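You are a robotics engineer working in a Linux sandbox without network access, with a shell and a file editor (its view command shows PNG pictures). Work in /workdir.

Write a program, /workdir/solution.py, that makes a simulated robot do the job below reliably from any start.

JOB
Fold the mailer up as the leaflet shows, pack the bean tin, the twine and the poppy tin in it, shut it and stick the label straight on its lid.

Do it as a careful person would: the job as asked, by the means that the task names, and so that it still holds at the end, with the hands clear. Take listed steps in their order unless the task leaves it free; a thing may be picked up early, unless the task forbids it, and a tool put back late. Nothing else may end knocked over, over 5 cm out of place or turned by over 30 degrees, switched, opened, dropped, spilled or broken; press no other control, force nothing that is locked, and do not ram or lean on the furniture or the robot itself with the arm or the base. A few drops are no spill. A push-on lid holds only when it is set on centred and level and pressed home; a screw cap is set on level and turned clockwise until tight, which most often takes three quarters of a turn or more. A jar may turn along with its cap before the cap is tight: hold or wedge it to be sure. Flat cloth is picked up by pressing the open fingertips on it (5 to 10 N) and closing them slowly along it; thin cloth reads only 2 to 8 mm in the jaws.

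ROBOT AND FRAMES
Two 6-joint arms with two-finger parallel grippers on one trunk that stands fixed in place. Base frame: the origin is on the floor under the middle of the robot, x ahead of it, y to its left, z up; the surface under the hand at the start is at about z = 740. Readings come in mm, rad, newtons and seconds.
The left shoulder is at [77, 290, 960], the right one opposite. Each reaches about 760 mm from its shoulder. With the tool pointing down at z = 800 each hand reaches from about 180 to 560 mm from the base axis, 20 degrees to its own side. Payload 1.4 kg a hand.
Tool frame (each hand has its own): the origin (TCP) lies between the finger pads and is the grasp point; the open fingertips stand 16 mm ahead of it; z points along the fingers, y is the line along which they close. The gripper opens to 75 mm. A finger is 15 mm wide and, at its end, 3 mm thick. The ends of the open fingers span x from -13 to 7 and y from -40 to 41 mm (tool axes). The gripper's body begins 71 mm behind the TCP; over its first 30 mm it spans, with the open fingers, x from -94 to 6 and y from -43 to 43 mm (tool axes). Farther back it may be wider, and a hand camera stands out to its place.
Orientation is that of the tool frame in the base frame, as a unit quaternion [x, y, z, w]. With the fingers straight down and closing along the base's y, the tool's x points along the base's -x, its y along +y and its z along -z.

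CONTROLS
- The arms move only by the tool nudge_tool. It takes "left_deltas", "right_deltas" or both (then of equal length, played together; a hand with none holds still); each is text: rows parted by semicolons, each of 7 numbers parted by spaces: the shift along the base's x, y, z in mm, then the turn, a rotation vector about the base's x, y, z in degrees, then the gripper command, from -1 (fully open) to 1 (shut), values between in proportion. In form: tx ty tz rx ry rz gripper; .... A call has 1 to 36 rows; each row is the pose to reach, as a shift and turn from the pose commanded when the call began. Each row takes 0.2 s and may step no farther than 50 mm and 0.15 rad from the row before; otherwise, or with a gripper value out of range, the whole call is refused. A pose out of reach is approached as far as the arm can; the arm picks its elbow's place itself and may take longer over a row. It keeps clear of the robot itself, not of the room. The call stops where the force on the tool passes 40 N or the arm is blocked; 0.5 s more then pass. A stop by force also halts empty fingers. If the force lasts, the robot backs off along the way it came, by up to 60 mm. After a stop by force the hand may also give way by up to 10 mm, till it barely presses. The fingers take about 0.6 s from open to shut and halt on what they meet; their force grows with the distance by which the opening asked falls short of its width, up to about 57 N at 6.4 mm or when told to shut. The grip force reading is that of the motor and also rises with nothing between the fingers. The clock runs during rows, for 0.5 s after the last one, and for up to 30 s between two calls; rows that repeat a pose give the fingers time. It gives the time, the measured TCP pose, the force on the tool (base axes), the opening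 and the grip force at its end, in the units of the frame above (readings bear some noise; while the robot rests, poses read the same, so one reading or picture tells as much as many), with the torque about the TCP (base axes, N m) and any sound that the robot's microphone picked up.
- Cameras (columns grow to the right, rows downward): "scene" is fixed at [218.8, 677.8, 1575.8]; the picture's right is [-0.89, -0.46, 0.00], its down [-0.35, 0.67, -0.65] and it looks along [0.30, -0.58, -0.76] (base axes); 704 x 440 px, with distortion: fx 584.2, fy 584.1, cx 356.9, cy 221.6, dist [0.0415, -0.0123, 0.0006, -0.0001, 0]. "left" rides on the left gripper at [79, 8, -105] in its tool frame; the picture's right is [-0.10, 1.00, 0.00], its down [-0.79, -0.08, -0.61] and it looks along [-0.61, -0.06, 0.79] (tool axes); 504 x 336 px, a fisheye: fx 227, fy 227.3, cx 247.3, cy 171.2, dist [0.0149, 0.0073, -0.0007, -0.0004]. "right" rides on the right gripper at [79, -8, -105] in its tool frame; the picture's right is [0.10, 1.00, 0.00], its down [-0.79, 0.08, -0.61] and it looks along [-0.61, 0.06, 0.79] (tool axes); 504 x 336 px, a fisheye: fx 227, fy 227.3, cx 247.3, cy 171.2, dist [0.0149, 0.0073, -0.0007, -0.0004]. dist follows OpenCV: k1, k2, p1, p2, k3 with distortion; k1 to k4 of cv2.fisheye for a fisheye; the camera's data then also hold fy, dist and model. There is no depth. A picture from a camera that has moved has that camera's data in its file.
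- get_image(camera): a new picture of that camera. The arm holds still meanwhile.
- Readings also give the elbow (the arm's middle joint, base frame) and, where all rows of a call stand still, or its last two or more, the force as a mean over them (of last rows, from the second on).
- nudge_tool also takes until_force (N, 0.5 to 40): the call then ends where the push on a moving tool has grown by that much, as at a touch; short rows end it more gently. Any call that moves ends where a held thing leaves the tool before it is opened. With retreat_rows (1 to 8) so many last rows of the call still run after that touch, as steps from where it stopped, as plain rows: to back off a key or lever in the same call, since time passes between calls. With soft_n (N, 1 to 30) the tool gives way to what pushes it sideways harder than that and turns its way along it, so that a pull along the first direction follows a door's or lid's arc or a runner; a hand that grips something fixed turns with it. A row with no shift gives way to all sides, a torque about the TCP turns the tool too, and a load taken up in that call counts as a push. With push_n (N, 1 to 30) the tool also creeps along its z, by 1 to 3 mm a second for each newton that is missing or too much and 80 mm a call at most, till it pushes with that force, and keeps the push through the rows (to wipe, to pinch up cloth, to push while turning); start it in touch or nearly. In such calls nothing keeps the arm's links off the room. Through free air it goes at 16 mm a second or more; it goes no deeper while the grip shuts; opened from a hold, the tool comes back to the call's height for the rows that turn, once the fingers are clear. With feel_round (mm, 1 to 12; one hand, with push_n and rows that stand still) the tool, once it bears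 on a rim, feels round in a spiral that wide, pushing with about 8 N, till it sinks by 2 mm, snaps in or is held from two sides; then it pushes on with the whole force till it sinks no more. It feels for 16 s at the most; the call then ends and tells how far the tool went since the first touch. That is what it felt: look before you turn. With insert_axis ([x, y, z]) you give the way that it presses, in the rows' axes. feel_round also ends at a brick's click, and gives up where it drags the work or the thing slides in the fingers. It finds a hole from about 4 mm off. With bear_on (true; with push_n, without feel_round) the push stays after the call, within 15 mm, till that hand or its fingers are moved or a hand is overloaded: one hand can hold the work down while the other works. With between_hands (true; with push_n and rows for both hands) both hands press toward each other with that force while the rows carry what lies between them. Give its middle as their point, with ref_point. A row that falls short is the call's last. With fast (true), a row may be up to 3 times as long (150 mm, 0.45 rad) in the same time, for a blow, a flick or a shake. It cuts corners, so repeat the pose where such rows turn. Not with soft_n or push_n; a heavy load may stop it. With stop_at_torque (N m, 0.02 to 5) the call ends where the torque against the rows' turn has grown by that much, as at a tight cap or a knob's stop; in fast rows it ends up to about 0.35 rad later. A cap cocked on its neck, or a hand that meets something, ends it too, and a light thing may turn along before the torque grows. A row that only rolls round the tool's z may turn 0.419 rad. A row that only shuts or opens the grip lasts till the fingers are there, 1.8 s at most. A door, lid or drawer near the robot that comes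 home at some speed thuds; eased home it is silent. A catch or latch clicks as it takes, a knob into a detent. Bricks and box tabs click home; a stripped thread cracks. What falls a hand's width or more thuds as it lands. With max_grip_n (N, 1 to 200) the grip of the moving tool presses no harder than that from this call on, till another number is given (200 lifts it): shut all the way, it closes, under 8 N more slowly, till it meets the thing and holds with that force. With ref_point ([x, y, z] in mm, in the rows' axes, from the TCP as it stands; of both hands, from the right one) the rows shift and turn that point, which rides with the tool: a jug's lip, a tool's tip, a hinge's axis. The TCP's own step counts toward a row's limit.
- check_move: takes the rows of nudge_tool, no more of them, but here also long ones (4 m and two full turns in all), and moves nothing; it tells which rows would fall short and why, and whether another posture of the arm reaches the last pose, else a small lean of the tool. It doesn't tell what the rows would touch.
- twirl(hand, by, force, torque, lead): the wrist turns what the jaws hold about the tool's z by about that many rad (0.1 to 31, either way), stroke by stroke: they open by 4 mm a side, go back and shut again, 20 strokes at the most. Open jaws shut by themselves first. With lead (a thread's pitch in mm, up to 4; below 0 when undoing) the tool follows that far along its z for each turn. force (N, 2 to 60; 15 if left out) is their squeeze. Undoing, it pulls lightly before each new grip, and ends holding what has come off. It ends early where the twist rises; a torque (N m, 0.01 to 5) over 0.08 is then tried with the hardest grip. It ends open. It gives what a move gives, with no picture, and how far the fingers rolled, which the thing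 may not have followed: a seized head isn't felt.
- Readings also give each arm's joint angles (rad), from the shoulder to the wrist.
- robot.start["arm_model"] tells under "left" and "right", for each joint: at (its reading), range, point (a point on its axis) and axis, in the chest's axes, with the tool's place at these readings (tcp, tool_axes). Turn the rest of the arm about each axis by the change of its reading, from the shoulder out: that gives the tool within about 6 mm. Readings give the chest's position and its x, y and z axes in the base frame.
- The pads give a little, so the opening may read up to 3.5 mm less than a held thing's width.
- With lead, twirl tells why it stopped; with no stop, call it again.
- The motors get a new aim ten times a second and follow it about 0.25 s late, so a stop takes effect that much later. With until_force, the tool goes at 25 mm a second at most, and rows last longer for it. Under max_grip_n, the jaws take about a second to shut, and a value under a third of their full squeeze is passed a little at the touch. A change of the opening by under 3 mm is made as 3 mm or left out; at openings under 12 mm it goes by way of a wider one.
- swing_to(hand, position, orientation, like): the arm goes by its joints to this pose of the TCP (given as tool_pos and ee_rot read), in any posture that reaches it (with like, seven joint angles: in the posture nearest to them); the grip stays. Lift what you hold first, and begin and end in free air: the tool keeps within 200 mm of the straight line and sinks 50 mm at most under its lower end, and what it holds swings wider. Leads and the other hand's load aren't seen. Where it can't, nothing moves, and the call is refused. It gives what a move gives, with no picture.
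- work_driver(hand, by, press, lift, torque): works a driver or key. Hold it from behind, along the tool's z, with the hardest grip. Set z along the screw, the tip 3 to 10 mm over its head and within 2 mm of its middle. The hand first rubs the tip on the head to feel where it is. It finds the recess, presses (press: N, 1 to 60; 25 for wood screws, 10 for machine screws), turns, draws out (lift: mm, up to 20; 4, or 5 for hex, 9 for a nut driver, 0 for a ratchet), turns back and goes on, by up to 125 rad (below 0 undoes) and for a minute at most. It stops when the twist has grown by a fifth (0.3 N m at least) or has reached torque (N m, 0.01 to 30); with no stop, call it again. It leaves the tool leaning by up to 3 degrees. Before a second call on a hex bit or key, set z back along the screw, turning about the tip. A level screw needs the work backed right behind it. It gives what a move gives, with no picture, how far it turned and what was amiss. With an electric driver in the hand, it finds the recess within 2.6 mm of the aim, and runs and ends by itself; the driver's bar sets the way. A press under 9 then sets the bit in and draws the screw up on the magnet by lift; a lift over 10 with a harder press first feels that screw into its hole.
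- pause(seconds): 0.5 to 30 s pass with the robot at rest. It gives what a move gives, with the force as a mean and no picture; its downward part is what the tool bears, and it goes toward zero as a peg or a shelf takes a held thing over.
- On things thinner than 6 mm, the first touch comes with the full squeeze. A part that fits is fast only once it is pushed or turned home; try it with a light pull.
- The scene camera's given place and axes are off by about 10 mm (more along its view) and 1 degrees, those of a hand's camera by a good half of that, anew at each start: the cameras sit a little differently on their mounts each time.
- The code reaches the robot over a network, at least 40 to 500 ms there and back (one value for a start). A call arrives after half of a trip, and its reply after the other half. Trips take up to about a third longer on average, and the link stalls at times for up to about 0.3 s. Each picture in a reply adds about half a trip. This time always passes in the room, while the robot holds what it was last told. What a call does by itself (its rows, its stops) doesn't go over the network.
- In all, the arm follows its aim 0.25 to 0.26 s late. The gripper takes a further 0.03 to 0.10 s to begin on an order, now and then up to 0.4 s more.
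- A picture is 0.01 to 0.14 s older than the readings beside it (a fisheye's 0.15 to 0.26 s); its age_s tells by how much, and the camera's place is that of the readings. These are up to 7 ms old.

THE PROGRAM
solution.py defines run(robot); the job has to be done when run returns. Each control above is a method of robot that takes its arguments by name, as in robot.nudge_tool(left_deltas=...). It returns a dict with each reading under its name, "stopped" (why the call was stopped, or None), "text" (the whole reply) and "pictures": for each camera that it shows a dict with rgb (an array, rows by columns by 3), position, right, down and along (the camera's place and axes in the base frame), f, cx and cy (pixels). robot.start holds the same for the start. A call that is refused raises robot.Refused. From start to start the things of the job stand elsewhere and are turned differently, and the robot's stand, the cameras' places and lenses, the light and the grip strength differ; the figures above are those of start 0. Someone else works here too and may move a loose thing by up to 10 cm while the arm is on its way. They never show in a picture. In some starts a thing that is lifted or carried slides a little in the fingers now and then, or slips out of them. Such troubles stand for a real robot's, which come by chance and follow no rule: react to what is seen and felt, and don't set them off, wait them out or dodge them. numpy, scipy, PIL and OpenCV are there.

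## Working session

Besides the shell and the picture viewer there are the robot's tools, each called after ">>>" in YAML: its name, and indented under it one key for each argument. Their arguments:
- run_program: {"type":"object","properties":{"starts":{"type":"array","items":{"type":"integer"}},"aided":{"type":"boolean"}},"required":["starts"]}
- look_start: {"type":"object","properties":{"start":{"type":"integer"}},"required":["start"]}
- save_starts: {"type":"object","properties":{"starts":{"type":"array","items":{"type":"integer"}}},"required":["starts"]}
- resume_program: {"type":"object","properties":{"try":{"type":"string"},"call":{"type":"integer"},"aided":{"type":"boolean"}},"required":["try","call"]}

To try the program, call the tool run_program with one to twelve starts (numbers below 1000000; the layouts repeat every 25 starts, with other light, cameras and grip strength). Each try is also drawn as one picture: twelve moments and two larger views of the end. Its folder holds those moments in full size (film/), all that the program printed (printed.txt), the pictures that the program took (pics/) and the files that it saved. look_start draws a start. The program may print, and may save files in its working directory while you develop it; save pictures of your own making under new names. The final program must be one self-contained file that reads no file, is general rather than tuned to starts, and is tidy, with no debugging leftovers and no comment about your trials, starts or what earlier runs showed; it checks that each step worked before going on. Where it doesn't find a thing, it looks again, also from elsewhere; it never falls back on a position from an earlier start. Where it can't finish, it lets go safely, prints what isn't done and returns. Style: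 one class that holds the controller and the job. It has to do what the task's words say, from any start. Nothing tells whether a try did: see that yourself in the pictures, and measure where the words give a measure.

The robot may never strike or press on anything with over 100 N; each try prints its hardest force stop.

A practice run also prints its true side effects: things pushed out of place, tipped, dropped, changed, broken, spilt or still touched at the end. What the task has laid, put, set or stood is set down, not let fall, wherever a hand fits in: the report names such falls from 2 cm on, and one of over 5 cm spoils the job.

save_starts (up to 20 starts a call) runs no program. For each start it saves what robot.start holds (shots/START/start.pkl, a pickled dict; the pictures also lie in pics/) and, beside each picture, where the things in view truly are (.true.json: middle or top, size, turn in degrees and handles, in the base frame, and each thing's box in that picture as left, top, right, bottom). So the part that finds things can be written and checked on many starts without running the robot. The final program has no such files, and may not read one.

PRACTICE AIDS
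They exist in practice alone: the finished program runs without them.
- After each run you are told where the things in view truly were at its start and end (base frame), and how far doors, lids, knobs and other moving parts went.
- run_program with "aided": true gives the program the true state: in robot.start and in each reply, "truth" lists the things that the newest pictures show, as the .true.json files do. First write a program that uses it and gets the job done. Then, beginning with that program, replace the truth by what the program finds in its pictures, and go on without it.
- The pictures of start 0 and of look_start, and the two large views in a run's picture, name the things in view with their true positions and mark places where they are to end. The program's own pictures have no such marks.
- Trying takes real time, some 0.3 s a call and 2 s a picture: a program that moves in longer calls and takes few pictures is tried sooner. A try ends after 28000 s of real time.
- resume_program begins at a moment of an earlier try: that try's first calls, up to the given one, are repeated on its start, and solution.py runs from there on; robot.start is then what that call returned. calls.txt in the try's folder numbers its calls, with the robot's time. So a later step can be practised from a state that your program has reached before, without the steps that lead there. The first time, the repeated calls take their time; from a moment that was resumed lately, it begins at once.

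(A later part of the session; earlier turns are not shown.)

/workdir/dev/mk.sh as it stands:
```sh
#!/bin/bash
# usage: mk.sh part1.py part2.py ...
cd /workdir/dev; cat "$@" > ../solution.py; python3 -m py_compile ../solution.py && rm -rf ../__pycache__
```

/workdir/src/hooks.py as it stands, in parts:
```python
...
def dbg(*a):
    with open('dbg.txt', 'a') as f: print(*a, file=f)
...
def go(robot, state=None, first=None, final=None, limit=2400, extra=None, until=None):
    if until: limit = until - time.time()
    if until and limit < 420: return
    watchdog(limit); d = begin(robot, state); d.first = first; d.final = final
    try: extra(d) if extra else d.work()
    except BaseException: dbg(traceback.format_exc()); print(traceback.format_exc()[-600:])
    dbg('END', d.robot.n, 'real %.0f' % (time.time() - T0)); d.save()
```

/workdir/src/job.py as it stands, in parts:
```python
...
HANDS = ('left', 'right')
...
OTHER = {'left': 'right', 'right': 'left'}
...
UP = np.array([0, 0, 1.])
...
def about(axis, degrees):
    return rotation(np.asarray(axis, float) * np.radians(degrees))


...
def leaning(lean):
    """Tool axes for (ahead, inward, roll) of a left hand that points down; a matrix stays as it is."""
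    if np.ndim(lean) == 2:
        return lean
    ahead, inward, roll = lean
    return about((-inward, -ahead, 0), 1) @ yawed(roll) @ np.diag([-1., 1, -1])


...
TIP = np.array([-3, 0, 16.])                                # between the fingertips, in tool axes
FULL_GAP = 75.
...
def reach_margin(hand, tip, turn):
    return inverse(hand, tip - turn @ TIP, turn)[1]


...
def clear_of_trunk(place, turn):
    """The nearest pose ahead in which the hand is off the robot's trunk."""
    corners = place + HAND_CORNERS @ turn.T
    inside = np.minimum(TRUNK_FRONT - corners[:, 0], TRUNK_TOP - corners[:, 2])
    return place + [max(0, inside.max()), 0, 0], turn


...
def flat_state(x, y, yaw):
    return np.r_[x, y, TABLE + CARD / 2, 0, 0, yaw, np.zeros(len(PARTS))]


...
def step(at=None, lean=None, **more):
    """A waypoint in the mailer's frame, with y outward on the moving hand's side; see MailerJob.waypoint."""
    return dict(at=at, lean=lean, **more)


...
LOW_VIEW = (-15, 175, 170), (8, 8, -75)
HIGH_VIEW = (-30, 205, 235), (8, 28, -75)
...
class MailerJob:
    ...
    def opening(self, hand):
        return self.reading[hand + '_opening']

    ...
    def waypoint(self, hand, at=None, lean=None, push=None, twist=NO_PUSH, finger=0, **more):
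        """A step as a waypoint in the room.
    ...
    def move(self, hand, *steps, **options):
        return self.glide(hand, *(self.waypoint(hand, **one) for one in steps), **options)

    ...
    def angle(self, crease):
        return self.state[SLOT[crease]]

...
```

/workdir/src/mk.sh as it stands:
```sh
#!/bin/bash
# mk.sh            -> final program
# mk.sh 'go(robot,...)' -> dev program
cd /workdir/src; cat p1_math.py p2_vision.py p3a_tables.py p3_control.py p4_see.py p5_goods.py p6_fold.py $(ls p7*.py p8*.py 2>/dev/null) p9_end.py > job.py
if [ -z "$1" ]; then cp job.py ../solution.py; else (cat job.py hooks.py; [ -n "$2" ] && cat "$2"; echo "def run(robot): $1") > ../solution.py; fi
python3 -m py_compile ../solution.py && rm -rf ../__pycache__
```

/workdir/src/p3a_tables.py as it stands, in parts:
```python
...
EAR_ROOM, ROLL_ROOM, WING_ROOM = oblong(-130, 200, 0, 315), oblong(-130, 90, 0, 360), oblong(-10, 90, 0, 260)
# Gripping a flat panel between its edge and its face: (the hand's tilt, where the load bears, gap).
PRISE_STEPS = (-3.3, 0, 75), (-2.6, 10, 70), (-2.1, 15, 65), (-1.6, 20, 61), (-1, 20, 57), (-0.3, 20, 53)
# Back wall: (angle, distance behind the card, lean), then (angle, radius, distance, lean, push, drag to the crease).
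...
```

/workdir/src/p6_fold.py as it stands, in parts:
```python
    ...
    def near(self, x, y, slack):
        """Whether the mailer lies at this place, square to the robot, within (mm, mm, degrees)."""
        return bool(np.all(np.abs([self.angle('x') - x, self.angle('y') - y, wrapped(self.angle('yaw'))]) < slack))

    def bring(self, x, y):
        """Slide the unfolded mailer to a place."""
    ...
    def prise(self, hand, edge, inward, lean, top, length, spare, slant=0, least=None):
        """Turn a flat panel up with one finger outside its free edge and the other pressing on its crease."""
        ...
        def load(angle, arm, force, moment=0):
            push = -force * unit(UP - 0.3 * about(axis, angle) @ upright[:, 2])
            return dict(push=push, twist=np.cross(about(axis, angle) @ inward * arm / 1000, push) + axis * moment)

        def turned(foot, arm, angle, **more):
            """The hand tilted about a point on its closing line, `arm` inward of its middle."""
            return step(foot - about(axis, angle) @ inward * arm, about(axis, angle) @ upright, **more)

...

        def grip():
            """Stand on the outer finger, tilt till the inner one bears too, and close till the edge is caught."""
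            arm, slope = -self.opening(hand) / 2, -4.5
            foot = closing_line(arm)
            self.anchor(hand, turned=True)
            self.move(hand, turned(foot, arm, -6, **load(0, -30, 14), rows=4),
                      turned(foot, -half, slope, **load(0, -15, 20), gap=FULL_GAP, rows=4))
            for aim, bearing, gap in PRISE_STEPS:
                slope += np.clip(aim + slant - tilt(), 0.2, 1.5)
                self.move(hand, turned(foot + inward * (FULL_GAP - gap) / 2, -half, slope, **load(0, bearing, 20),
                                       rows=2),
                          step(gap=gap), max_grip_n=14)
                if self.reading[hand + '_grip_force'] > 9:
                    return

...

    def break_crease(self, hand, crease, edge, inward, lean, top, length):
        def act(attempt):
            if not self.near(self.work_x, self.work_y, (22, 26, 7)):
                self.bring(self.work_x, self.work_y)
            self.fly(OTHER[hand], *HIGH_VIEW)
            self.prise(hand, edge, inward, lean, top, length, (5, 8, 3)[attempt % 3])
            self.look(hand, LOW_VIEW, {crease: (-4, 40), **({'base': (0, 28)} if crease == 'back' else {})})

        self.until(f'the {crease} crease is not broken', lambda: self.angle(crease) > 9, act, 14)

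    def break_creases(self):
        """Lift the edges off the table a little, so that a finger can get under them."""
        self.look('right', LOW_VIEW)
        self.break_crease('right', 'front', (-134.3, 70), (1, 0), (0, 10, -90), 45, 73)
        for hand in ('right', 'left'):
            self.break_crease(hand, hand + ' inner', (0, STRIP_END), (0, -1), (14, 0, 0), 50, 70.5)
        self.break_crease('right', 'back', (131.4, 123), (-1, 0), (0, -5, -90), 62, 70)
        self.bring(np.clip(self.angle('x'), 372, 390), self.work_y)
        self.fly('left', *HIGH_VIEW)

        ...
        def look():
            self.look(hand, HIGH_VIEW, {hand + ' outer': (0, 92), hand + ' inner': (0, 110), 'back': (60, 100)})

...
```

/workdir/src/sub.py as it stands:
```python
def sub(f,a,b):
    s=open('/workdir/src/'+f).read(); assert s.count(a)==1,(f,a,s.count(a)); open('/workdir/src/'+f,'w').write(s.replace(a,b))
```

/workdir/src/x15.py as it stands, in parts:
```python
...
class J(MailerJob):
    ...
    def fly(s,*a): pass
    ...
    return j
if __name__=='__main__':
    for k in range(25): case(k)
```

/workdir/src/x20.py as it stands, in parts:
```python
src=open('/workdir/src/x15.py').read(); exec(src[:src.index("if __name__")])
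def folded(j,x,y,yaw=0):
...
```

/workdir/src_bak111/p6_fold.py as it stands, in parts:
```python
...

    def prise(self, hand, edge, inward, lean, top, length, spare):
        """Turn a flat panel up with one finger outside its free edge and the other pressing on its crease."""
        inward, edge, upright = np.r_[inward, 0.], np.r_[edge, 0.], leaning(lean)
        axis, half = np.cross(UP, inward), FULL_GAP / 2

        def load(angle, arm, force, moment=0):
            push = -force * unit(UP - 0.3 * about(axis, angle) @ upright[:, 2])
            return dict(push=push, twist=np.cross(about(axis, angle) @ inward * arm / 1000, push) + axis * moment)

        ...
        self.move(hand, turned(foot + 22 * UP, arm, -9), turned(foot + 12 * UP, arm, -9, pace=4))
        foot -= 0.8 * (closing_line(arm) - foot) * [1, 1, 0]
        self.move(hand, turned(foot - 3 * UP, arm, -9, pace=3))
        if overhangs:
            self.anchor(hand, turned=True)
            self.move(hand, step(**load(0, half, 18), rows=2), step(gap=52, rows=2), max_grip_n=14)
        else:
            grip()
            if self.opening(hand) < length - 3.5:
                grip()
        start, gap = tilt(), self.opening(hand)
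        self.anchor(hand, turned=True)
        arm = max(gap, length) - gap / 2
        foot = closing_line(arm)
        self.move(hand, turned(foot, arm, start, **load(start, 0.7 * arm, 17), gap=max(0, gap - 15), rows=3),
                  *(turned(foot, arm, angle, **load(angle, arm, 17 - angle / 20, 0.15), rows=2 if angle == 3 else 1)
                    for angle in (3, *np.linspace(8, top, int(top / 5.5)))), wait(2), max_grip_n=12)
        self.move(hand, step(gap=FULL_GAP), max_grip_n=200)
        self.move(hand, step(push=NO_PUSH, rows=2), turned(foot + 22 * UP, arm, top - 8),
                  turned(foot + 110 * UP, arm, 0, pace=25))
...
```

```bash
cd /workdir/src; cp ../src_bak111/p6_fold.py p6_fold.py; python3 - <<'EOF'
from sub import sub
f='p6_fold.py'
sub(f,'''    def break_crease(self, hand, crease, edge, inward, lean, top, length):
        def act(attempt):
''','''    def break_crease(self, hands, crease, edge, inward, lean, top, length):
        """The arms err differently, so where both reach, they take turns after every third miss."""
        def act(attempt):
            hand = hands[attempt // 3 % len(hands)]
''')
sub(f,"self.break_crease('right', 'front',","self.break_crease(('right', 'left'), 'front',")
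sub(f,"self.break_crease(hand, hand + ' inner',","self.break_crease([hand], hand + ' inner',")
sub(f,"self.break_crease('right', 'back',","self.break_crease(('right', 'left'), 'back',")
EOF
./mk.sh; cat > x21.py <<'EOF'
src=open('/workdir/src/x15.py').read(); exec(src[:src.index("if __name__")])
j=load(6)
for name,edge,inward,lean,top in (('front',(-134.3,70),(1,0),(0,10,-90),45),('back',(131.4,123),(-1,0),(0,-5,-90),62)):
  for x,y in ((330,-60),(350,-40),(375,-56),(375,-90),(392,0),(410,20),(400,-80)):
    j.state=flat_state(x,y,0); out=[]
    for hand in HANDS:
        inw=np.r_[inward,0.]; axis=np.cross(UP,inw); foot=np.r_[edge,0.]+inw*70; m=[]
        for ang,up in ((-9,70),(-9,0),(0,0),(top/2,0),(top,0),(top-8,22)):
            p=j.waypoint(hand,foot-about(axis,ang)@inw*35+up*UP,about(axis,ang)@leaning(lean))
            pl=p['tip']-p['turn']@TIP
            m.append('%.2f%s'%(reach_margin(hand,p['tip'],p['turn']),'T' if (clear_of_trunk(pl,p['turn'])[0]-pl)[0]>0 else ''))
        out.append(hand+' '+' '.join(m))
    print(name,x,y,*out,sep=' | ')
EOF
python3 x21.py
cat > /tmp/ex2.py <<'EOF'
def probe(d):
    d.quiet = ('slide', 'pick', 'clear_away', 'hover'); d.detail = ('prise', 'grip')
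    d.break_crease(('left',), 'back', (131.4, 123), (-1, 0), (0, -5, -90), 62, 70)
    d.bring(np.clip(d.angle('x'), 372, 390), d.work_y)
    d.fly('left', *HIGH_VIEW)
EOF
./mk.sh "go(robot,state='112_start4006/back|112_start4010/back|112_start3009/back',extra=probe,until=$(( $(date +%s) + 480 )))" /tmp/ex2.py
```

```text
front | 330 | -60 | left 0.97T 0.89T 0.99T 0.76 0.23 0.38 | right 0.54T 0.44T 0.56T 0.83 0.32 0.44
front | 350 | -40 | left 0.93 0.85T 0.96 0.72 0.17 0.33 | right 0.65 0.56T 0.68 0.78 0.25 0.38
front | 375 | -56 | left 1.03 0.98 1.10 0.63 0.03 0.21 | right 0.67 0.58 0.72 0.72 0.16 0.31
front | 375 | -90 | left 0.98 1.12 1.05 0.58 -0.08 0.15 | right 0.58 0.49 0.63 0.72 0.18 0.31
front | 392 | 0 | left 0.89 0.81 0.94 0.64 0.04 0.22 | right 0.89 0.81 0.94 0.64 0.04 0.22
front | 410 | 20 | left 0.88 0.80 0.94 0.60 -0.02 0.17 | right 1.01 0.94 1.08 0.57 -0.09 0.12
front | 400 | -80 | left 0.97 1.15 1.02 0.52 -0.34 0.04 | right 0.68 0.59 0.75 0.66 0.08 0.23
back | 330 | -60 | left 0.14 0.31 0.58 1.08 0.63 0.75 | right 0.39 0.59 0.82 0.78 0.40 0.47
back | 350 | -40 | left 0.11 0.26 0.57 1.11 0.69 0.79 | right 0.30 0.49 0.73 0.91 0.51 0.59
back | 375 | -56 | left -0.15 -0.03 0.28 1.11 0.71 0.81 | right 0.23 0.43 0.69 0.95 0.47 0.62
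back | 375 | -90 | left -0.30 -0.23 0.08 1.08 0.67 0.78 | right 0.29 0.48 0.74 0.87 0.35 0.53
back | 392 | 0 | left -0.07 0.10 0.44 1.05 0.70 0.85 | right -0.07 0.10 0.44 1.05 0.70 0.85
back | 410 | 20 | left -0.16 0.03 0.38 0.98 0.65 0.85 | right -0.23 -0.15 0.19 1.06 0.79 0.89
back | 400 | -80 | left -0.45 -0.37 -0.06 0.99 0.71 0.81 | right 0.16 0.34 0.64 0.87 0.44 0.65
```

>>> resume_program:
  try: "112_start4006"
  call: 236
  aided: true

```text
start 4006: the program ran to its end; ended at 626 s after 78 calls; force stops 0; side effects: none; picture: runs/114_start4006/film.png
truly, at the start (base frame, mm): mailer middle [394.0, -23.0, 741.0], turned -72.0 degrees; bean tin middle [582.0, -199.0, 748.0], turned 139.0 degrees; mailer inside top [398.0, -21.0, 743.0], turned -72.0 degrees; twine middle [496.0, -333.0, 749.0], turned -149.0 degrees; poppy tin middle [727.0, -262.0, 748.0], turned -112.0 degrees; label middle [597.0, 300.0, 815.0], turned -78.0 degrees; mailer left front ear middle [264.0, 63.0, 741.0], turned to -0.0 degrees (shut 90.0, open 0.0); mailer left outer wall middle [351.0, 105.0, 741.0], turned to 0.0 degrees (shut 90.0, open 0.0); mailer left wall top middle [339.0, 143.0, 741.0], turned to 0.0 degrees (shut 90.0, open 0.0); mailer left inner wall middle [326.0, 180.0, 741.0], turned to 0.0 degrees (shut 90.0, open 0.0); mailer front wall middle [301.0, -54.0, 741.0], turned to 0.0 degrees (shut 90.0, open 0.0); mailer left back ear middle [447.0, 124.0, 741.0], turned to 0.0 degrees (shut 90.0, open 0.0); mailer back wall middle [487.0, 8.0, 741.0], turned to -0.0 degrees (shut 90.0, open 0.0); mailer right front ear middle [341.0, -170.0, 741.0], turned to -0.0 degrees (shut 90.0, open 0.0); mailer right outer wall middle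 [437.0, -151.0, 741.0], turned to -0.0 degrees (shut 90.0, open 0.0); mailer left lid wing middle [542.0, 147.0, 741.0], turned to 0.0 degrees (shut 90.0, open 0.0)
truly, at the end (base frame, mm): mailer middle [368.0, -58.0, 759.0], turned -93.0 degrees; bean tin middle [559.0, -287.0, 748.0], turned 178.0 degrees; mailer inside top [372.0, -58.0, 760.0], turned -93.0 degrees; twine middle [496.0, -333.0, 749.0], turned -149.0 degrees; poppy tin middle [578.0, -359.0, 748.0], turned -175.0 degrees; label middle [597.0, 300.0, 815.0], turned -78.0 degrees; mailer right front ear middle [276.0, -177.0, 799.0], turned to 0.1 degrees (shut 90.0, open 0.0); mailer right inner wall middle [362.0, -270.0, 772.0], turned to 21.8 degrees (shut 90.0, open 0.0); mailer left front ear middle [287.0, 68.0, 799.0], turned to -0.0 degrees (shut 90.0, open 0.0); mailer left inner wall middle [382.0, 153.0, 772.0], turned to 21.7 degrees (shut 90.0, open 0.0); mailer right wall top middle [360.0, -233.0, 760.0], turned to -0.6 degrees (shut 90.0, open 0.0); mailer left wall top middle [376.0, 117.0, 759.0], turned to -0.6 degrees (shut 90.0, open 0.0); mailer right outer wall middle [362.0, -193.0, 759.0], turned to 0.3 degrees (shut 90.0, open 0.0); mailer left outer wall middle [374.0, 77.0, 759.0], turned to 0.0 degrees (shut 90.0, open 0.0); mailer front wall middle [281.0, -54.0, 799.0], turned to 21.4 degrees (shut 90.0, open 0.0); mailer right back ear middle [456.0, -185.0, 742.0], turned to 0.1 degrees (shut 90.0, open 0.0)
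truly, parts that move: mailer left front ear turns from 90 (shut) to 0 (open) degrees: -0 at the start, -0 to -0 on the way, -0 at the end; mailer left outer wall turns from 90 (shut) to 0 (open) degrees: 0 at the start, 0 to 0.7 on the way, 0 at the end; mailer left wall top turns from 90 (shut) to 0 (open) degrees: 0 at the start, -0.6 to 0.1 on the way, -0.6 at the end; mailer left inner wall turns from 90 (shut) to 0 (open) degrees: 0 at the start, 0 to 22.8 on the way, 21.7 at the end; mailer front wall turns from 90 (shut) to 0 (open) degrees: 0 at the start, 0 to 21.6 on the way, 21.4 at the end; mailer left back ear turns from 90 (shut) to 0 (open) degrees: 0 at the start, -0.2 to 14.6 on the way, 4.4 at the end; mailer back wall turns from 90 (shut) to 0 (open) degrees: -0 at the start, -0 to 57.1 on the way, 17.1 at the end; mailer right front ear turns from 90 (shut) to 0 (open) degrees: -0 at the start, -0 to 0.1 on the way, 0.1 at the end
```

```bash
cd /workdir/runs; cut -c1-130 114_start4006/dbg.txt | sed 's/F \[[^]]*\] //' | tr -s ' '
```

```text
238 prise l [ 98. 123. 73.] err [-1. 0. -3.] op 75 tilt -4.0 gf 0 
239 prise l [ 99. 121. 16.] err [-0. -2. -2.] op 75 tilt -6.5 gf 0 
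240 prise l [ 99. 124. 1.] err [-0. -0. -2.] op 75 tilt -6.0 gf 0 
241 grip l [ 99. 122. -2.] err [-0. -2. -2.] op 74 
242 grip l [ 98. 122. -3.] err [-0. -3. -2.] op 74 
243 grip l [ 99. 122. -2.] err [ 2. -2. -2.] op 72 
244 grip l [ 96. 122. -2.] err [ 2. -2. -1.] op 66 
245 grip l [ 96. 123. -2.] err [ 4. -2. -0.] op 66 Lbe=2
246 grip l [ 91. 122. -1.] err [-1. -1. -2.] op 74 Lbe=0
247 grip l [ 91. 121. -2.] err [-0. -1. -2.] op 74 
248 grip l [ 91. 122. -2.] err [ 2. -1. -2.] op 73 
249 prise l [ 70. 120. 27.] err [-2. -1. -5.] op 59 tilt 62.0 gf 0 Lbe=2 back=2
250 prise l [ 73. 121. 33.] err [ 1. -1. 2.] op 74 tilt 63.8 gf 0 
251 prise l [102. 116. 109.] err [11. -6. -0.] op 75 tilt 2.6 gf 0 front=24 tilt=2
252 look l [-17. 173. 174.] err [-2. -2. 4.] op 75 front=22
255 LOOK l 604 0.99 back=3 base=2 | off: x+1 | 
257 prise l [101. 121. 75.] err [-2. -2. -1.] op 75 tilt -4.0 gf 0 front=24
258 prise l [101. 120. 12.] err [-1. -3. -5.] op 75 tilt -6.4 gf 0 front=22
259 prise l [103. 126. 2.] err [ 0. 1. -1.] op 75 tilt -6.0 gf 0 front=24
260 grip l [103. 125. -2.] err [-1. -2. -3.] op 74 
261 grip l [103. 124. -2.] err [-0. -2. -3.] op 74 
262 grip l [102. 124. -2.] err [ 2. -2. -3.] op 71 Lbe=0
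263 grip l [100. 124. -2.] err [ 2. -2. -3.] op 65 front=22
264 grip l [ 99. 125. -2.] err [ 3. -1. -2.] op 62 
265 grip l [ 98. 124. -1.] err [ 4. -2. -0.] op 62 tilt=0
266 grip l [ 92. 124. -1.] err [ 0. -0. -3.] op 74 Lbe=2 tilt=2
267 grip l [ 92. 124. -2.] err [-0. -1. -4.] op 74 tilt=0
268 grip l [ 93. 124. -2.] err [ 4. -1. -3.] op 72 
269 prise l [ 72. 123. 26.] err [-2. -1. -5.] op 57 tilt 61.9 gf 0 
270 prise l [ 75. 122. 33.] err [ 1. -1. 2.] op 74 tilt 63.6 gf 0 
271 prise l [ 98. 122. 109.] err [ 5. -1. -0.] op 75 tilt 1.0 gf 0 front=24 tilt=2
272 look l [-17. 173. 173.] err [-2. -2. 3.] op 75 front=22
275 LOOK l 594 0.98 back=2 base=2 | off: x+2 | 
277 prise l [ 95. 122. 73.] err [-3. -1. -3.] op 75 tilt -4.8 gf 0 
278 prise l [ 96. 121. 16.] err [-1. -2. -2.] op 75 tilt -6.8 gf 0 
279 prise l [ 97. 121. 3.] err [-1. -3. -0.] op 75 tilt -7.6 gf 0 
280 grip l [ 96. 119. -2.] err [-1. -2. -2.] op 75 
281 grip l [ 95. 119. -2.] err [-1. -2. -2.] op 75 
282 grip l [ 96. 119. -2.] err [ 2. -2. -2.] op 72 tilt=0
283 grip l [ 95. 119. -2.] err [ 4. -2. -1.] op 66 back=4
284 grip l [ 91. 119. -1.] err [-0. -0. -2.] op 75 x=369 y=-51 tilt=3
285 grip l [ 91. 119. -2.] err [-0. -1. -2.] op 75 
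286 grip l [ 91. 119. -2.] err [ 3. -0. -2.] op 73 tilt=0
287 prise l [ 73. 118. 26.] err [ 1. -1. -6.] op 57 tilt 61.9 gf 0 Lbe=4
288 prise l [ 75. 118. 33.] err [ 4. -1. 2.] op 74 tilt 63.6 gf 0 
289 prise l [101. 114. 109.] err [10. -5. -1.] op 75 tilt 2.5 gf 0 x=367 tilt=3
293 LOOK l 592 0.99 back=3 base=3 | off: | 
295 prise l [ 98. 121. 74.] err [-2. -2. -1.] op 75 tilt -4.6 gf 0 
296 prise l [ 95. 119. 14.] err [-5. -4. -4.] op 75 tilt -7.9 gf 0 
297 prise l [103. 127. 2.] err [ 0. 1. -1.] op 75 tilt -6.9 gf 0 
298 grip l [102. 125. -2.] err [-1. -2. -2.] op 75 
299 grip l [102. 125. -2.] err [-1. -2. -2.] op 75 Lbe=1
300 grip l [102. 125. -2.] err [ 2. -2. -2.] op 72 
301 grip l [ 99. 125. -2.] err [ 1. -2. -1.] op 65 
302 grip l [ 98. 125. -2.] err [ 2. -2. -1.] op 63 
303 grip l [ 98. 125. -1.] err [ 4. -2. 0.] op 63 
304 grip l [ 92. 125. -1.] err [-0. -0. -3.] op 74 
305 grip l [ 92. 124. -2.] err [ 0. -1. -3.] op 74 tilt=0
306 grip l [ 93. 125. -2.] err [ 4. -1. -3.] op 72 
307 prise l [ 75. 122. 29.] err [ 1. -2. -2.] op 64 tilt 62.2 gf 12 Lbe=15 back=57 x=365
308 prise l [ 77. 123. 33.] err [ 3. -1. 2.] op 74 tilt 63.5 gf 0 Lbe=10 back=15 lid=-2
309 prise l [101. 120. 108.] err [ 8. -5. -1.] op 75 tilt 2.4 gf 0 Lbe=4 back=17 x=371 y=-58 tilt=17
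313 LOOK l 574 0.97 back=17 base=17 | off: x-2 | 
END 314 real 139
```

```bash
cd /workdir/src; python3 - <<'EOF'
from sub import sub
f='p6_fold.py'
sub(f,"def prise(self, hand, edge, inward, lean, top, length, spare):","def prise(self, hand, edge, inward, lean, top, length, widest, spare):")
sub(f,"        def grip():\n","        def grip(span):\n")
sub(f,"turned(foot, -half, slope, **load(0, -15, 20), gap=FULL_GAP, rows=4))","turned(foot, -span / 2, slope, **load(0, -15, 20), gap=span, rows=4))")
sub(f,"for aim, bearing, gap in PRISE_STEPS:","for aim, bearing, closing in PRISE_STEPS:")
sub(f,'''                self.move(hand, turned(foot + inward * (FULL_GAP - gap) / 2, -half, slope, **load(0, bearing, 20),
                                       rows=2),
                          step(gap=gap), max_grip_n=14)
''','''                self.move(hand, turned(foot, -(span + closing) / 2, slope, **load(0, bearing, 20), rows=2),
                          step(gap=span - closing), max_grip_n=14)
''')
sub(f,'''            grip()
            if self.opening(hand) < length - 3.5:
                grip()
''','''            grip(FULL_GAP)
            if self.opening(hand) < min(length - 3.5, widest - 4.5):
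                grip(widest)
''')
sub(f,"def break_crease(self, hands, crease, edge, inward, lean, top, length):","def break_crease(self, hands, crease, edge, inward, lean, top, length, widest=FULL_GAP):")
sub(f,"top, length, (5, 8, 3)[attempt % 3])","top, length, widest, (5, 8, 3)[attempt % 3])")
sub(f,"(0, -5, -90), 62, 70)","(0, -5, -90), 62, 70, 70)")
sub('p3a_tables.py',"(the hand's tilt, where the load bears, gap).\nPRISE_STEPS = (-3.3, 0, 75), (-2.6, 10, 70), (-2.1, 15, 65), (-1.6, 20, 61), (-1, 20, 57), (-0.3, 20, 53)","(the hand's tilt, where the load bears, the jaws' travel).\nPRISE_STEPS = (-3.3, 0, 0), (-2.6, 10, 5), (-2.1, 15, 10), (-1.6, 20, 14), (-1, 20, 18), (-0.3, 20, 22)")
EOF
cat > /tmp/ex2.py <<'EOF'
def probe(d):
    d.quiet = ('slide', 'pick', 'clear_away', 'hover'); d.detail = ('prise', 'grip')
    for k, spare in enumerate(PLAN):
        dbg('----- attempt', k, spare)
        if not d.near(d.work_x, d.work_y, (22, 26, 7)): d.bring(d.work_x, d.work_y)
        d.fly(OTHER[HAND], *HIGH_VIEW)
        d.prise(HAND, (131.4, 123), (-1, 0), (0, -5, -90), 62, 70, 70, spare)
        d.look(HAND, LOW_VIEW, {'back': (-4, 40), 'base': (0, 28)})
        if d.angle('back') > 9: break
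HAND, PLAN = 'left', (8, 5, 3, 8)
EOF
cat > /tmp/go.sh <<'EOF'
cd /workdir/src; ./mk.sh "go(robot,state='112_start4006/back|112_start4010/back|112_start3009/back',extra=probe,until=$(( $(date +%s) + 1500 )))" /tmp/ex2.py
EOF
cat > /tmp/sh.sh <<'EOF'
cut -c1-130 /workdir/runs/$1*/dbg.txt | awk '/grip/{match($0,/op [0-9]+/); printf "%s ", substr($0,RSTART+3,RLENGTH-3); next} /attempt|LOOK|Error|>>/{print} /tilt -?6[0-9].*gf/{match($0,/op [0-9]+/); printf "| %s ", substr($0,RSTART,RLENGTH)}'
EOF
bash /tmp/go.sh
```

```text
(no output)
```

>>> resume_program:
  try: "112_start4006"
  call: 236
  aided: true

```text
start 4006: the program ran to its end; ended at 588 s after 65 calls; force stops 0; side effects: none; picture: runs/115_start4006/film.png
truly, at the start (base frame, mm): mailer middle [394.0, -23.0, 741.0], turned -72.0 degrees; bean tin middle [582.0, -199.0, 748.0], turned 139.0 degrees; mailer inside top [398.0, -21.0, 743.0], turned -72.0 degrees; twine middle [496.0, -333.0, 749.0], turned -149.0 degrees; poppy tin middle [727.0, -262.0, 748.0], turned -112.0 degrees; label middle [597.0, 300.0, 815.0], turned -78.0 degrees; mailer left front ear middle [264.0, 63.0, 741.0], turned to -0.0 degrees (shut 90.0, open 0.0); mailer left outer wall middle [351.0, 105.0, 741.0], turned to 0.0 degrees (shut 90.0, open 0.0); mailer left wall top middle [339.0, 143.0, 741.0], turned to 0.0 degrees (shut 90.0, open 0.0); mailer left inner wall middle [326.0, 180.0, 741.0], turned to 0.0 degrees (shut 90.0, open 0.0); mailer front wall middle [301.0, -54.0, 741.0], turned to 0.0 degrees (shut 90.0, open 0.0); mailer left back ear middle [447.0, 124.0, 741.0], turned to 0.0 degrees (shut 90.0, open 0.0); mailer back wall middle [487.0, 8.0, 741.0], turned to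 -0.0 degrees (shut 90.0, open 0.0); mailer right front ear middle [341.0, -170.0, 741.0], turned to -0.0 degrees (shut 90.0, open 0.0); mailer right outer wall middle [437.0, -151.0, 741.0], turned to -0.0 degrees (shut 90.0, open 0.0); mailer left lid wing middle [542.0, 147.0, 741.0], turned to 0.0 degrees (shut 90.0, open 0.0)
truly, at the end (base frame, mm): mailer middle [366.0, -52.0, 759.0], turned -93.0 degrees; bean tin middle [559.0, -287.0, 748.0], turned 178.0 degrees; mailer inside top [371.0, -52.0, 760.0], turned -93.0 degrees; twine middle [496.0, -333.0, 749.0], turned -149.0 degrees; poppy tin middle [578.0, -359.0, 748.0], turned -175.0 degrees; label middle [597.0, 300.0, 815.0], turned -78.0 degrees; mailer left front ear middle [286.0, 74.0, 799.0], turned to 0.0 degrees (shut 90.0, open 0.0); mailer left inner wall middle [380.0, 159.0, 773.0], turned to 22.7 degrees (shut 90.0, open 0.0); mailer left wall top middle [374.0, 123.0, 759.0], turned to 0.2 degrees (shut 90.0, open 0.0); mailer left outer wall middle [373.0, 83.0, 759.0], turned to -0.0 degrees (shut 90.0, open 0.0); mailer right front ear middle [274.0, -171.0, 799.0], turned to 0.0 degrees (shut 90.0, open 0.0); mailer left back ear middle [466.0, 66.0, 743.0], turned to 2.1 degrees (shut 90.0, open 0.0); mailer right inner wall middle [361.0, -264.0, 772.0], turned to 21.8 degrees (shut 90.0, open 0.0); mailer front wall middle [279.0, -48.0, 799.0], turned to 21.6 degrees (shut 90.0, open 0.0); mailer right wall top middle [359.0, -227.0, 760.0], turned to -0.7 degrees (shut 90.0, open 0.0); mailer right outer wall middle [360.0, -187.0, 760.0], turned to 0.2 degrees (shut 90.0, open 0.0)
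truly, parts that move: mailer left front ear turns from 90 (shut) to 0 (open) degrees: -0 at the start, -0 to -0 on the way, 0 at the end; mailer left outer wall turns from 90 (shut) to 0 (open) degrees: 0 at the start, -1.2 to 0.1 on the way, -0 at the end; mailer left wall top turns from 90 (shut) to 0 (open) degrees: 0 at the start, -0.1 to 0.2 on the way, 0.2 at the end; mailer left inner wall turns from 90 (shut) to 0 (open) degrees: 0 at the start, 0 to 22.8 on the way, 22.7 at the end; mailer front wall turns from 90 (shut) to 0 (open) degrees: 0 at the start, 0 to 21.6 on the way, 21.6 at the end; mailer left back ear turns from 90 (shut) to 0 (open) degrees: 0 at the start, -0.3 to 2.1 on the way, 2.1 at the end; mailer back wall turns from 90 (shut) to 0 (open) degrees: -0 at the start, -0.7 to 63.7 on the way, 17.4 at the end; mailer right front ear turns from 90 (shut) to 0 (open) degrees: -0 at the start, -0 to -0 on the way, 0 at the end
```

```bash
bash /tmp/sh.sh 115; sed -i "s/^HAND, PLAN.*/HAND, PLAN = 'left', (5, 3, 8, 5)/" /tmp/ex2.py; bash /tmp/go.sh
```

```text
----- attempt 0 8
74 74 72 67 65 70 70 68 | op 53 | op 74 255 LOOK l 603 0.98 back=2 base=2 | off: x+2 | 
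----- attempt 1 5
75 75 72 67 65 70 70 66 65 65 65    >> 271 ['stopped in row 13 (left hand): the held thing left the tool; the commanded pose is now the measured one']
| op 51 | op 74 279 LOOK l 591 0.98 back=5 base=5 | off: x+2 y-3 | 
----- attempt 2 3
75 74 71 66 65 70 70 65 65 | op 65 | op 74 301 LOOK l 582 0.97 back=17 base=17 | off:  | 
```

>>> resume_program:
  try: "112_start4006"
  call: 236
  aided: true

```text
start 4006: the program ran to its end; ended at 518 s after 16 calls; force stops 0; side effects: none; picture: runs/116_start4006/film.png
truly, at the start (base frame, mm): mailer middle [394.0, -23.0, 741.0], turned -72.0 degrees; bean tin middle [582.0, -199.0, 748.0], turned 139.0 degrees; mailer inside top [398.0, -21.0, 743.0], turned -72.0 degrees; twine middle [496.0, -333.0, 749.0], turned -149.0 degrees; poppy tin middle [727.0, -262.0, 748.0], turned -112.0 degrees; label middle [597.0, 300.0, 815.0], turned -78.0 degrees; mailer left front ear middle [264.0, 63.0, 741.0], turned to -0.0 degrees (shut 90.0, open 0.0); mailer left outer wall middle [351.0, 105.0, 741.0], turned to 0.0 degrees (shut 90.0, open 0.0); mailer left wall top middle [339.0, 143.0, 741.0], turned to 0.0 degrees (shut 90.0, open 0.0); mailer left inner wall middle [326.0, 180.0, 741.0], turned to 0.0 degrees (shut 90.0, open 0.0); mailer front wall middle [301.0, -54.0, 741.0], turned to 0.0 degrees (shut 90.0, open 0.0); mailer left back ear middle [447.0, 124.0, 741.0], turned to 0.0 degrees (shut 90.0, open 0.0); mailer back wall middle [487.0, 8.0, 741.0], turned to -0.0 degrees (shut 90.0, open 0.0); mailer right front ear middle [341.0, -170.0, 741.0], turned to -0.0 degrees (shut 90.0, open 0.0); mailer right outer wall middle [437.0, -151.0, 741.0], turned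 to -0.0 degrees (shut 90.0, open 0.0); mailer left lid wing middle [542.0, 147.0, 741.0], turned to 0.0 degrees (shut 90.0, open 0.0)
truly, at the end (base frame, mm): mailer middle [372.0, -52.0, 758.0], turned -92.0 degrees; bean tin middle [559.0, -287.0, 748.0], turned 178.0 degrees; mailer inside top [376.0, -52.0, 759.0], turned -92.0 degrees; twine middle [496.0, -333.0, 749.0], turned -149.0 degrees; poppy tin middle [578.0, -359.0, 748.0], turned -175.0 degrees; label middle [597.0, 300.0, 815.0], turned -78.0 degrees; mailer left front ear middle [288.0, 73.0, 796.0], turned to 0.0 degrees (shut 90.0, open 0.0); mailer left inner wall middle [382.0, 159.0, 772.0], turned to 22.8 degrees (shut 90.0, open 0.0); mailer left wall top middle [377.0, 122.0, 758.0], turned to 0.1 degrees (shut 90.0, open 0.0); mailer left outer wall middle [376.0, 83.0, 758.0], turned to -0.0 degrees (shut 90.0, open 0.0); mailer right front ear middle [281.0, -172.0, 796.0], turned to 0.0 degrees (shut 90.0, open 0.0); mailer right inner wall middle [369.0, -264.0, 771.0], turned to 21.8 degrees (shut 90.0, open 0.0); mailer left back ear middle [470.0, 67.0, 742.0], turned to -0.1 degrees (shut 90.0, open 0.0); mailer front wall middle [284.0, -50.0, 797.0], turned to 21.6 degrees (shut 90.0, open 0.0); mailer right wall top middle [366.0, -227.0, 759.0], turned to -0.7 degrees (shut 90.0, open 0.0); mailer right outer wall middle [368.0, -187.0, 758.0], turned to 0.2 degrees (shut 90.0, open 0.0)
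truly, parts that move: mailer left front ear turns from 90 (shut) to 0 (open) degrees: -0 at the start, -0 to -0 on the way, 0 at the end; mailer left outer wall turns from 90 (shut) to 0 (open) degrees: 0 at the start, 0 to 0 on the way, -0 at the end; mailer left wall top turns from 90 (shut) to 0 (open) degrees: 0 at the start, -0.1 to 0.1 on the way, 0.1 at the end; mailer left inner wall turns from 90 (shut) to 0 (open) degrees: 0 at the start, 0 to 22.8 on the way, 22.8 at the end; mailer front wall turns from 90 (shut) to 0 (open) degrees: 0 at the start, 0 to 21.6 on the way, 21.6 at the end; mailer left back ear turns from 90 (shut) to 0 (open) degrees: 0 at the start, -0.1 to 6 on the way, -0.1 at the end; mailer back wall turns from 90 (shut) to 0 (open) degrees: -0 at the start, -0 to 61.5 on the way, 16.5 at the end; mailer right front ear turns from 90 (shut) to 0 (open) degrees: -0 at the start, -0 to -0 on the way, 0 at the end
```

```bash
bash /tmp/sh.sh 116
```

```text
----- attempt 0 5
74 74 72 66 66 | op 65 | op 74 252 LOOK l 584 0.98 back=16 base=16 | off:  | 
```

```bash
cd /workdir/src; sed -i 's/min(length - 3.5, widest - 4.5)/min(length - 3.5, widest - 12)/' p6_fold.py; sed -i "s/^HAND, PLAN.*/HAND, PLAN = 'left', (10, 8, 8, 5)/" /tmp/ex2.py; bash /tmp/go.sh
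```

```text
(no output)
```

>>> resume_program:
  try: "112_start4006"
  call: 236
  aided: true

```text
start 4006: the program ran to its end; ended at 577 s after 54 calls; force stops 0; side effects: none; picture: runs/117_start4006/film.png
truly, at the start (base frame, mm): mailer middle [394.0, -23.0, 741.0], turned -72.0 degrees; bean tin middle [582.0, -199.0, 748.0], turned 139.0 degrees; mailer inside top [398.0, -21.0, 743.0], turned -72.0 degrees; twine middle [496.0, -333.0, 749.0], turned -149.0 degrees; poppy tin middle [727.0, -262.0, 748.0], turned -112.0 degrees; label middle [597.0, 300.0, 815.0], turned -78.0 degrees; mailer left front ear middle [264.0, 63.0, 741.0], turned to -0.0 degrees (shut 90.0, open 0.0); mailer left outer wall middle [351.0, 105.0, 741.0], turned to 0.0 degrees (shut 90.0, open 0.0); mailer left wall top middle [339.0, 143.0, 741.0], turned to 0.0 degrees (shut 90.0, open 0.0); mailer left inner wall middle [326.0, 180.0, 741.0], turned to 0.0 degrees (shut 90.0, open 0.0); mailer front wall middle [301.0, -54.0, 741.0], turned to 0.0 degrees (shut 90.0, open 0.0); mailer left back ear middle [447.0, 124.0, 741.0], turned to 0.0 degrees (shut 90.0, open 0.0); mailer back wall middle [487.0, 8.0, 741.0], turned to -0.0 degrees (shut 90.0, open 0.0); mailer right front ear middle [341.0, -170.0, 741.0], turned to -0.0 degrees (shut 90.0, open 0.0); mailer right outer wall middle [437.0, -151.0, 741.0], turned to -0.0 degrees (shut 90.0, open 0.0); mailer left lid wing middle [542.0, 147.0, 741.0], turned to 0.0 degrees (shut 90.0, open 0.0)
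truly, at the end (base frame, mm): mailer middle [369.0, -49.0, 757.0], turned -91.0 degrees; bean tin middle [559.0, -287.0, 748.0], turned 178.0 degrees; mailer inside top [373.0, -49.0, 757.0], turned -91.0 degrees; twine middle [496.0, -333.0, 749.0], turned -149.0 degrees; poppy tin middle [578.0, -359.0, 748.0], turned -175.0 degrees; label middle [597.0, 300.0, 815.0], turned -78.0 degrees; mailer left front ear middle [283.0, 75.0, 792.0], turned to 0.0 degrees (shut 90.0, open 0.0); mailer left inner wall middle [377.0, 162.0, 770.0], turned to 22.7 degrees (shut 90.0, open 0.0); mailer left wall top middle [373.0, 126.0, 757.0], turned to 0.0 degrees (shut 90.0, open 0.0); mailer left outer wall middle [372.0, 86.0, 757.0], turned to -0.0 degrees (shut 90.0, open 0.0); mailer right front ear middle [278.0, -170.0, 792.0], turned to 0.0 degrees (shut 90.0, open 0.0); mailer right inner wall middle [367.0, -261.0, 770.0], turned to 21.8 degrees (shut 90.0, open 0.0); mailer left back ear middle [466.0, 71.0, 743.0], turned to 1.3 degrees (shut 90.0, open 0.0); mailer front wall middle [280.0, -47.0, 793.0], turned to 21.6 degrees (shut 90.0, open 0.0); mailer right wall top middle [365.0, -224.0, 757.0], turned to -0.7 degrees (shut 90.0, open 0.0); mailer right outer wall middle [366.0, -184.0, 757.0], turned to 0.2 degrees (shut 90.0, open 0.0)
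truly, parts that move: mailer left front ear turns from 90 (shut) to 0 (open) degrees: -0 at the start, -0 to -0 on the way, 0 at the end; mailer left outer wall turns from 90 (shut) to 0 (open) degrees: 0 at the start, 0 to 0 on the way, -0 at the end; mailer left wall top turns from 90 (shut) to 0 (open) degrees: 0 at the start, -0.1 to 0 on the way, 0 at the end; mailer left inner wall turns from 90 (shut) to 0 (open) degrees: 0 at the start, 0 to 22.8 on the way, 22.7 at the end; mailer front wall turns from 90 (shut) to 0 (open) degrees: 0 at the start, 0 to 21.6 on the way, 21.6 at the end; mailer left back ear turns from 90 (shut) to 0 (open) degrees: 0 at the start, -0.1 to 13.3 on the way, 1.3 at the end; mailer back wall turns from 90 (shut) to 0 (open) degrees: -0 at the start, -0 to 59.1 on the way, 15.1 at the end; mailer right front ear turns from 90 (shut) to 0 (open) degrees: -0 at the start, -0 to -0 on the way, 0 at the end
```

```bash
bash /tmp/sh.sh 117; sed -i "s/^HAND, PLAN.*/HAND, PLAN = 'left', (8, 7, 9, 5)/" /tmp/ex2.py; bash /tmp/go.sh
```

```text
----- attempt 0 10
74 74 71 65 62 59 | op 43 | op 74 253 LOOK l 607 0.99 back=-0 base=-0 | off: x+2 y-1 | 
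----- attempt 1 8
75 74 72 65 64 | op 49 | op 74 269 LOOK l 598 0.98 back=0 base=0 | off: x+2 | 
----- attempt 2 8
75 75 72 66 63 56 53 70 70 66 | op 65 | op 74 290 LOOK l 587 0.98 back=15 base=14 | off:  | 
```

>>> resume_program:
  try: "112_start4006"
  call: 236
  aided: true

```text
start 4006: the program ran to its end; ended at 518 s after 16 calls; force stops 0; side effects: none; picture: runs/118_start4006/film.png
truly, at the start (base frame, mm): mailer middle [394.0, -23.0, 741.0], turned -72.0 degrees; bean tin middle [582.0, -199.0, 748.0], turned 139.0 degrees; mailer inside top [398.0, -21.0, 743.0], turned -72.0 degrees; twine middle [496.0, -333.0, 749.0], turned -149.0 degrees; poppy tin middle [727.0, -262.0, 748.0], turned -112.0 degrees; label middle [597.0, 300.0, 815.0], turned -78.0 degrees; mailer left front ear middle [264.0, 63.0, 741.0], turned to -0.0 degrees (shut 90.0, open 0.0); mailer left outer wall middle [351.0, 105.0, 741.0], turned to 0.0 degrees (shut 90.0, open 0.0); mailer left wall top middle [339.0, 143.0, 741.0], turned to 0.0 degrees (shut 90.0, open 0.0); mailer left inner wall middle [326.0, 180.0, 741.0], turned to 0.0 degrees (shut 90.0, open 0.0); mailer front wall middle [301.0, -54.0, 741.0], turned to 0.0 degrees (shut 90.0, open 0.0); mailer left back ear middle [447.0, 124.0, 741.0], turned to 0.0 degrees (shut 90.0, open 0.0); mailer back wall middle [487.0, 8.0, 741.0], turned to -0.0 degrees (shut 90.0, open 0.0); mailer right front ear middle [341.0, -170.0, 741.0], turned to -0.0 degrees (shut 90.0, open 0.0); mailer right outer wall middle [437.0, -151.0, 741.0], turned to -0.0 degrees (shut 90.0, open 0.0); mailer left lid wing middle [542.0, 147.0, 741.0], turned to 0.0 degrees (shut 90.0, open 0.0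)
truly, at the end (base frame, mm): mailer middle [371.0, -52.0, 757.0], turned -92.0 degrees; bean tin middle [559.0, -287.0, 748.0], turned 178.0 degrees; mailer inside top [375.0, -52.0, 758.0], turned -92.0 degrees; twine middle [496.0, -333.0, 749.0], turned -149.0 degrees; poppy tin middle [578.0, -359.0, 748.0], turned -175.0 degrees; label middle [597.0, 300.0, 815.0], turned -78.0 degrees; mailer left front ear middle [287.0, 73.0, 793.0], turned to 0.0 degrees (shut 90.0, open 0.0); mailer left inner wall middle [381.0, 159.0, 771.0], turned to 22.8 degrees (shut 90.0, open 0.0); mailer left wall top middle [377.0, 122.0, 757.0], turned to 0.0 degrees (shut 90.0, open 0.0); mailer left outer wall middle [375.0, 83.0, 757.0], turned to -0.0 degrees (shut 90.0, open 0.0); mailer right front ear middle [279.0, -172.0, 793.0], turned to 0.0 degrees (shut 90.0, open 0.0); mailer right inner wall middle [368.0, -264.0, 770.0], turned to 21.8 degrees (shut 90.0, open 0.0); mailer left back ear middle [470.0, 67.0, 742.0], turned to -0.4 degrees (shut 90.0, open 0.0); mailer front wall middle [282.0, -50.0, 794.0], turned to 21.6 degrees (shut 90.0, open 0.0); mailer right wall top middle [366.0, -227.0, 757.0], turned to -0.7 degrees (shut 90.0, open 0.0); mailer right outer wall middle [367.0, -187.0, 757.0], turned to 0.2 degrees (shut 90.0, open 0.0)
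truly, parts that move: mailer left front ear turns from 90 (shut) to 0 (open) degrees: -0 at the start, -0 to -0 on the way, 0 at the end; mailer left outer wall turns from 90 (shut) to 0 (open) degrees: 0 at the start, 0 to 0 on the way, -0 at the end; mailer left wall top turns from 90 (shut) to 0 (open) degrees: 0 at the start, -0.1 to 0 on the way, 0 at the end; mailer left inner wall turns from 90 (shut) to 0 (open) degrees: 0 at the start, 0 to 22.8 on the way, 22.8 at the end; mailer front wall turns from 90 (shut) to 0 (open) degrees: 0 at the start, 0 to 21.6 on the way, 21.6 at the end; mailer left back ear turns from 90 (shut) to 0 (open) degrees: 0 at the start, -0.5 to 11.9 on the way, -0.4 at the end; mailer back wall turns from 90 (shut) to 0 (open) degrees: -0 at the start, -0 to 59.6 on the way, 15.5 at the end; mailer right front ear turns from 90 (shut) to 0 (open) degrees: -0 at the start, -0 to -0 on the way, 0 at the end
```

```bash
bash /tmp/sh.sh 118
```

```text
----- attempt 0 8
74 74 72 67 67 | op 65 | op 74 252 LOOK l 583 0.98 back=15 base=15 | off:  | 
```

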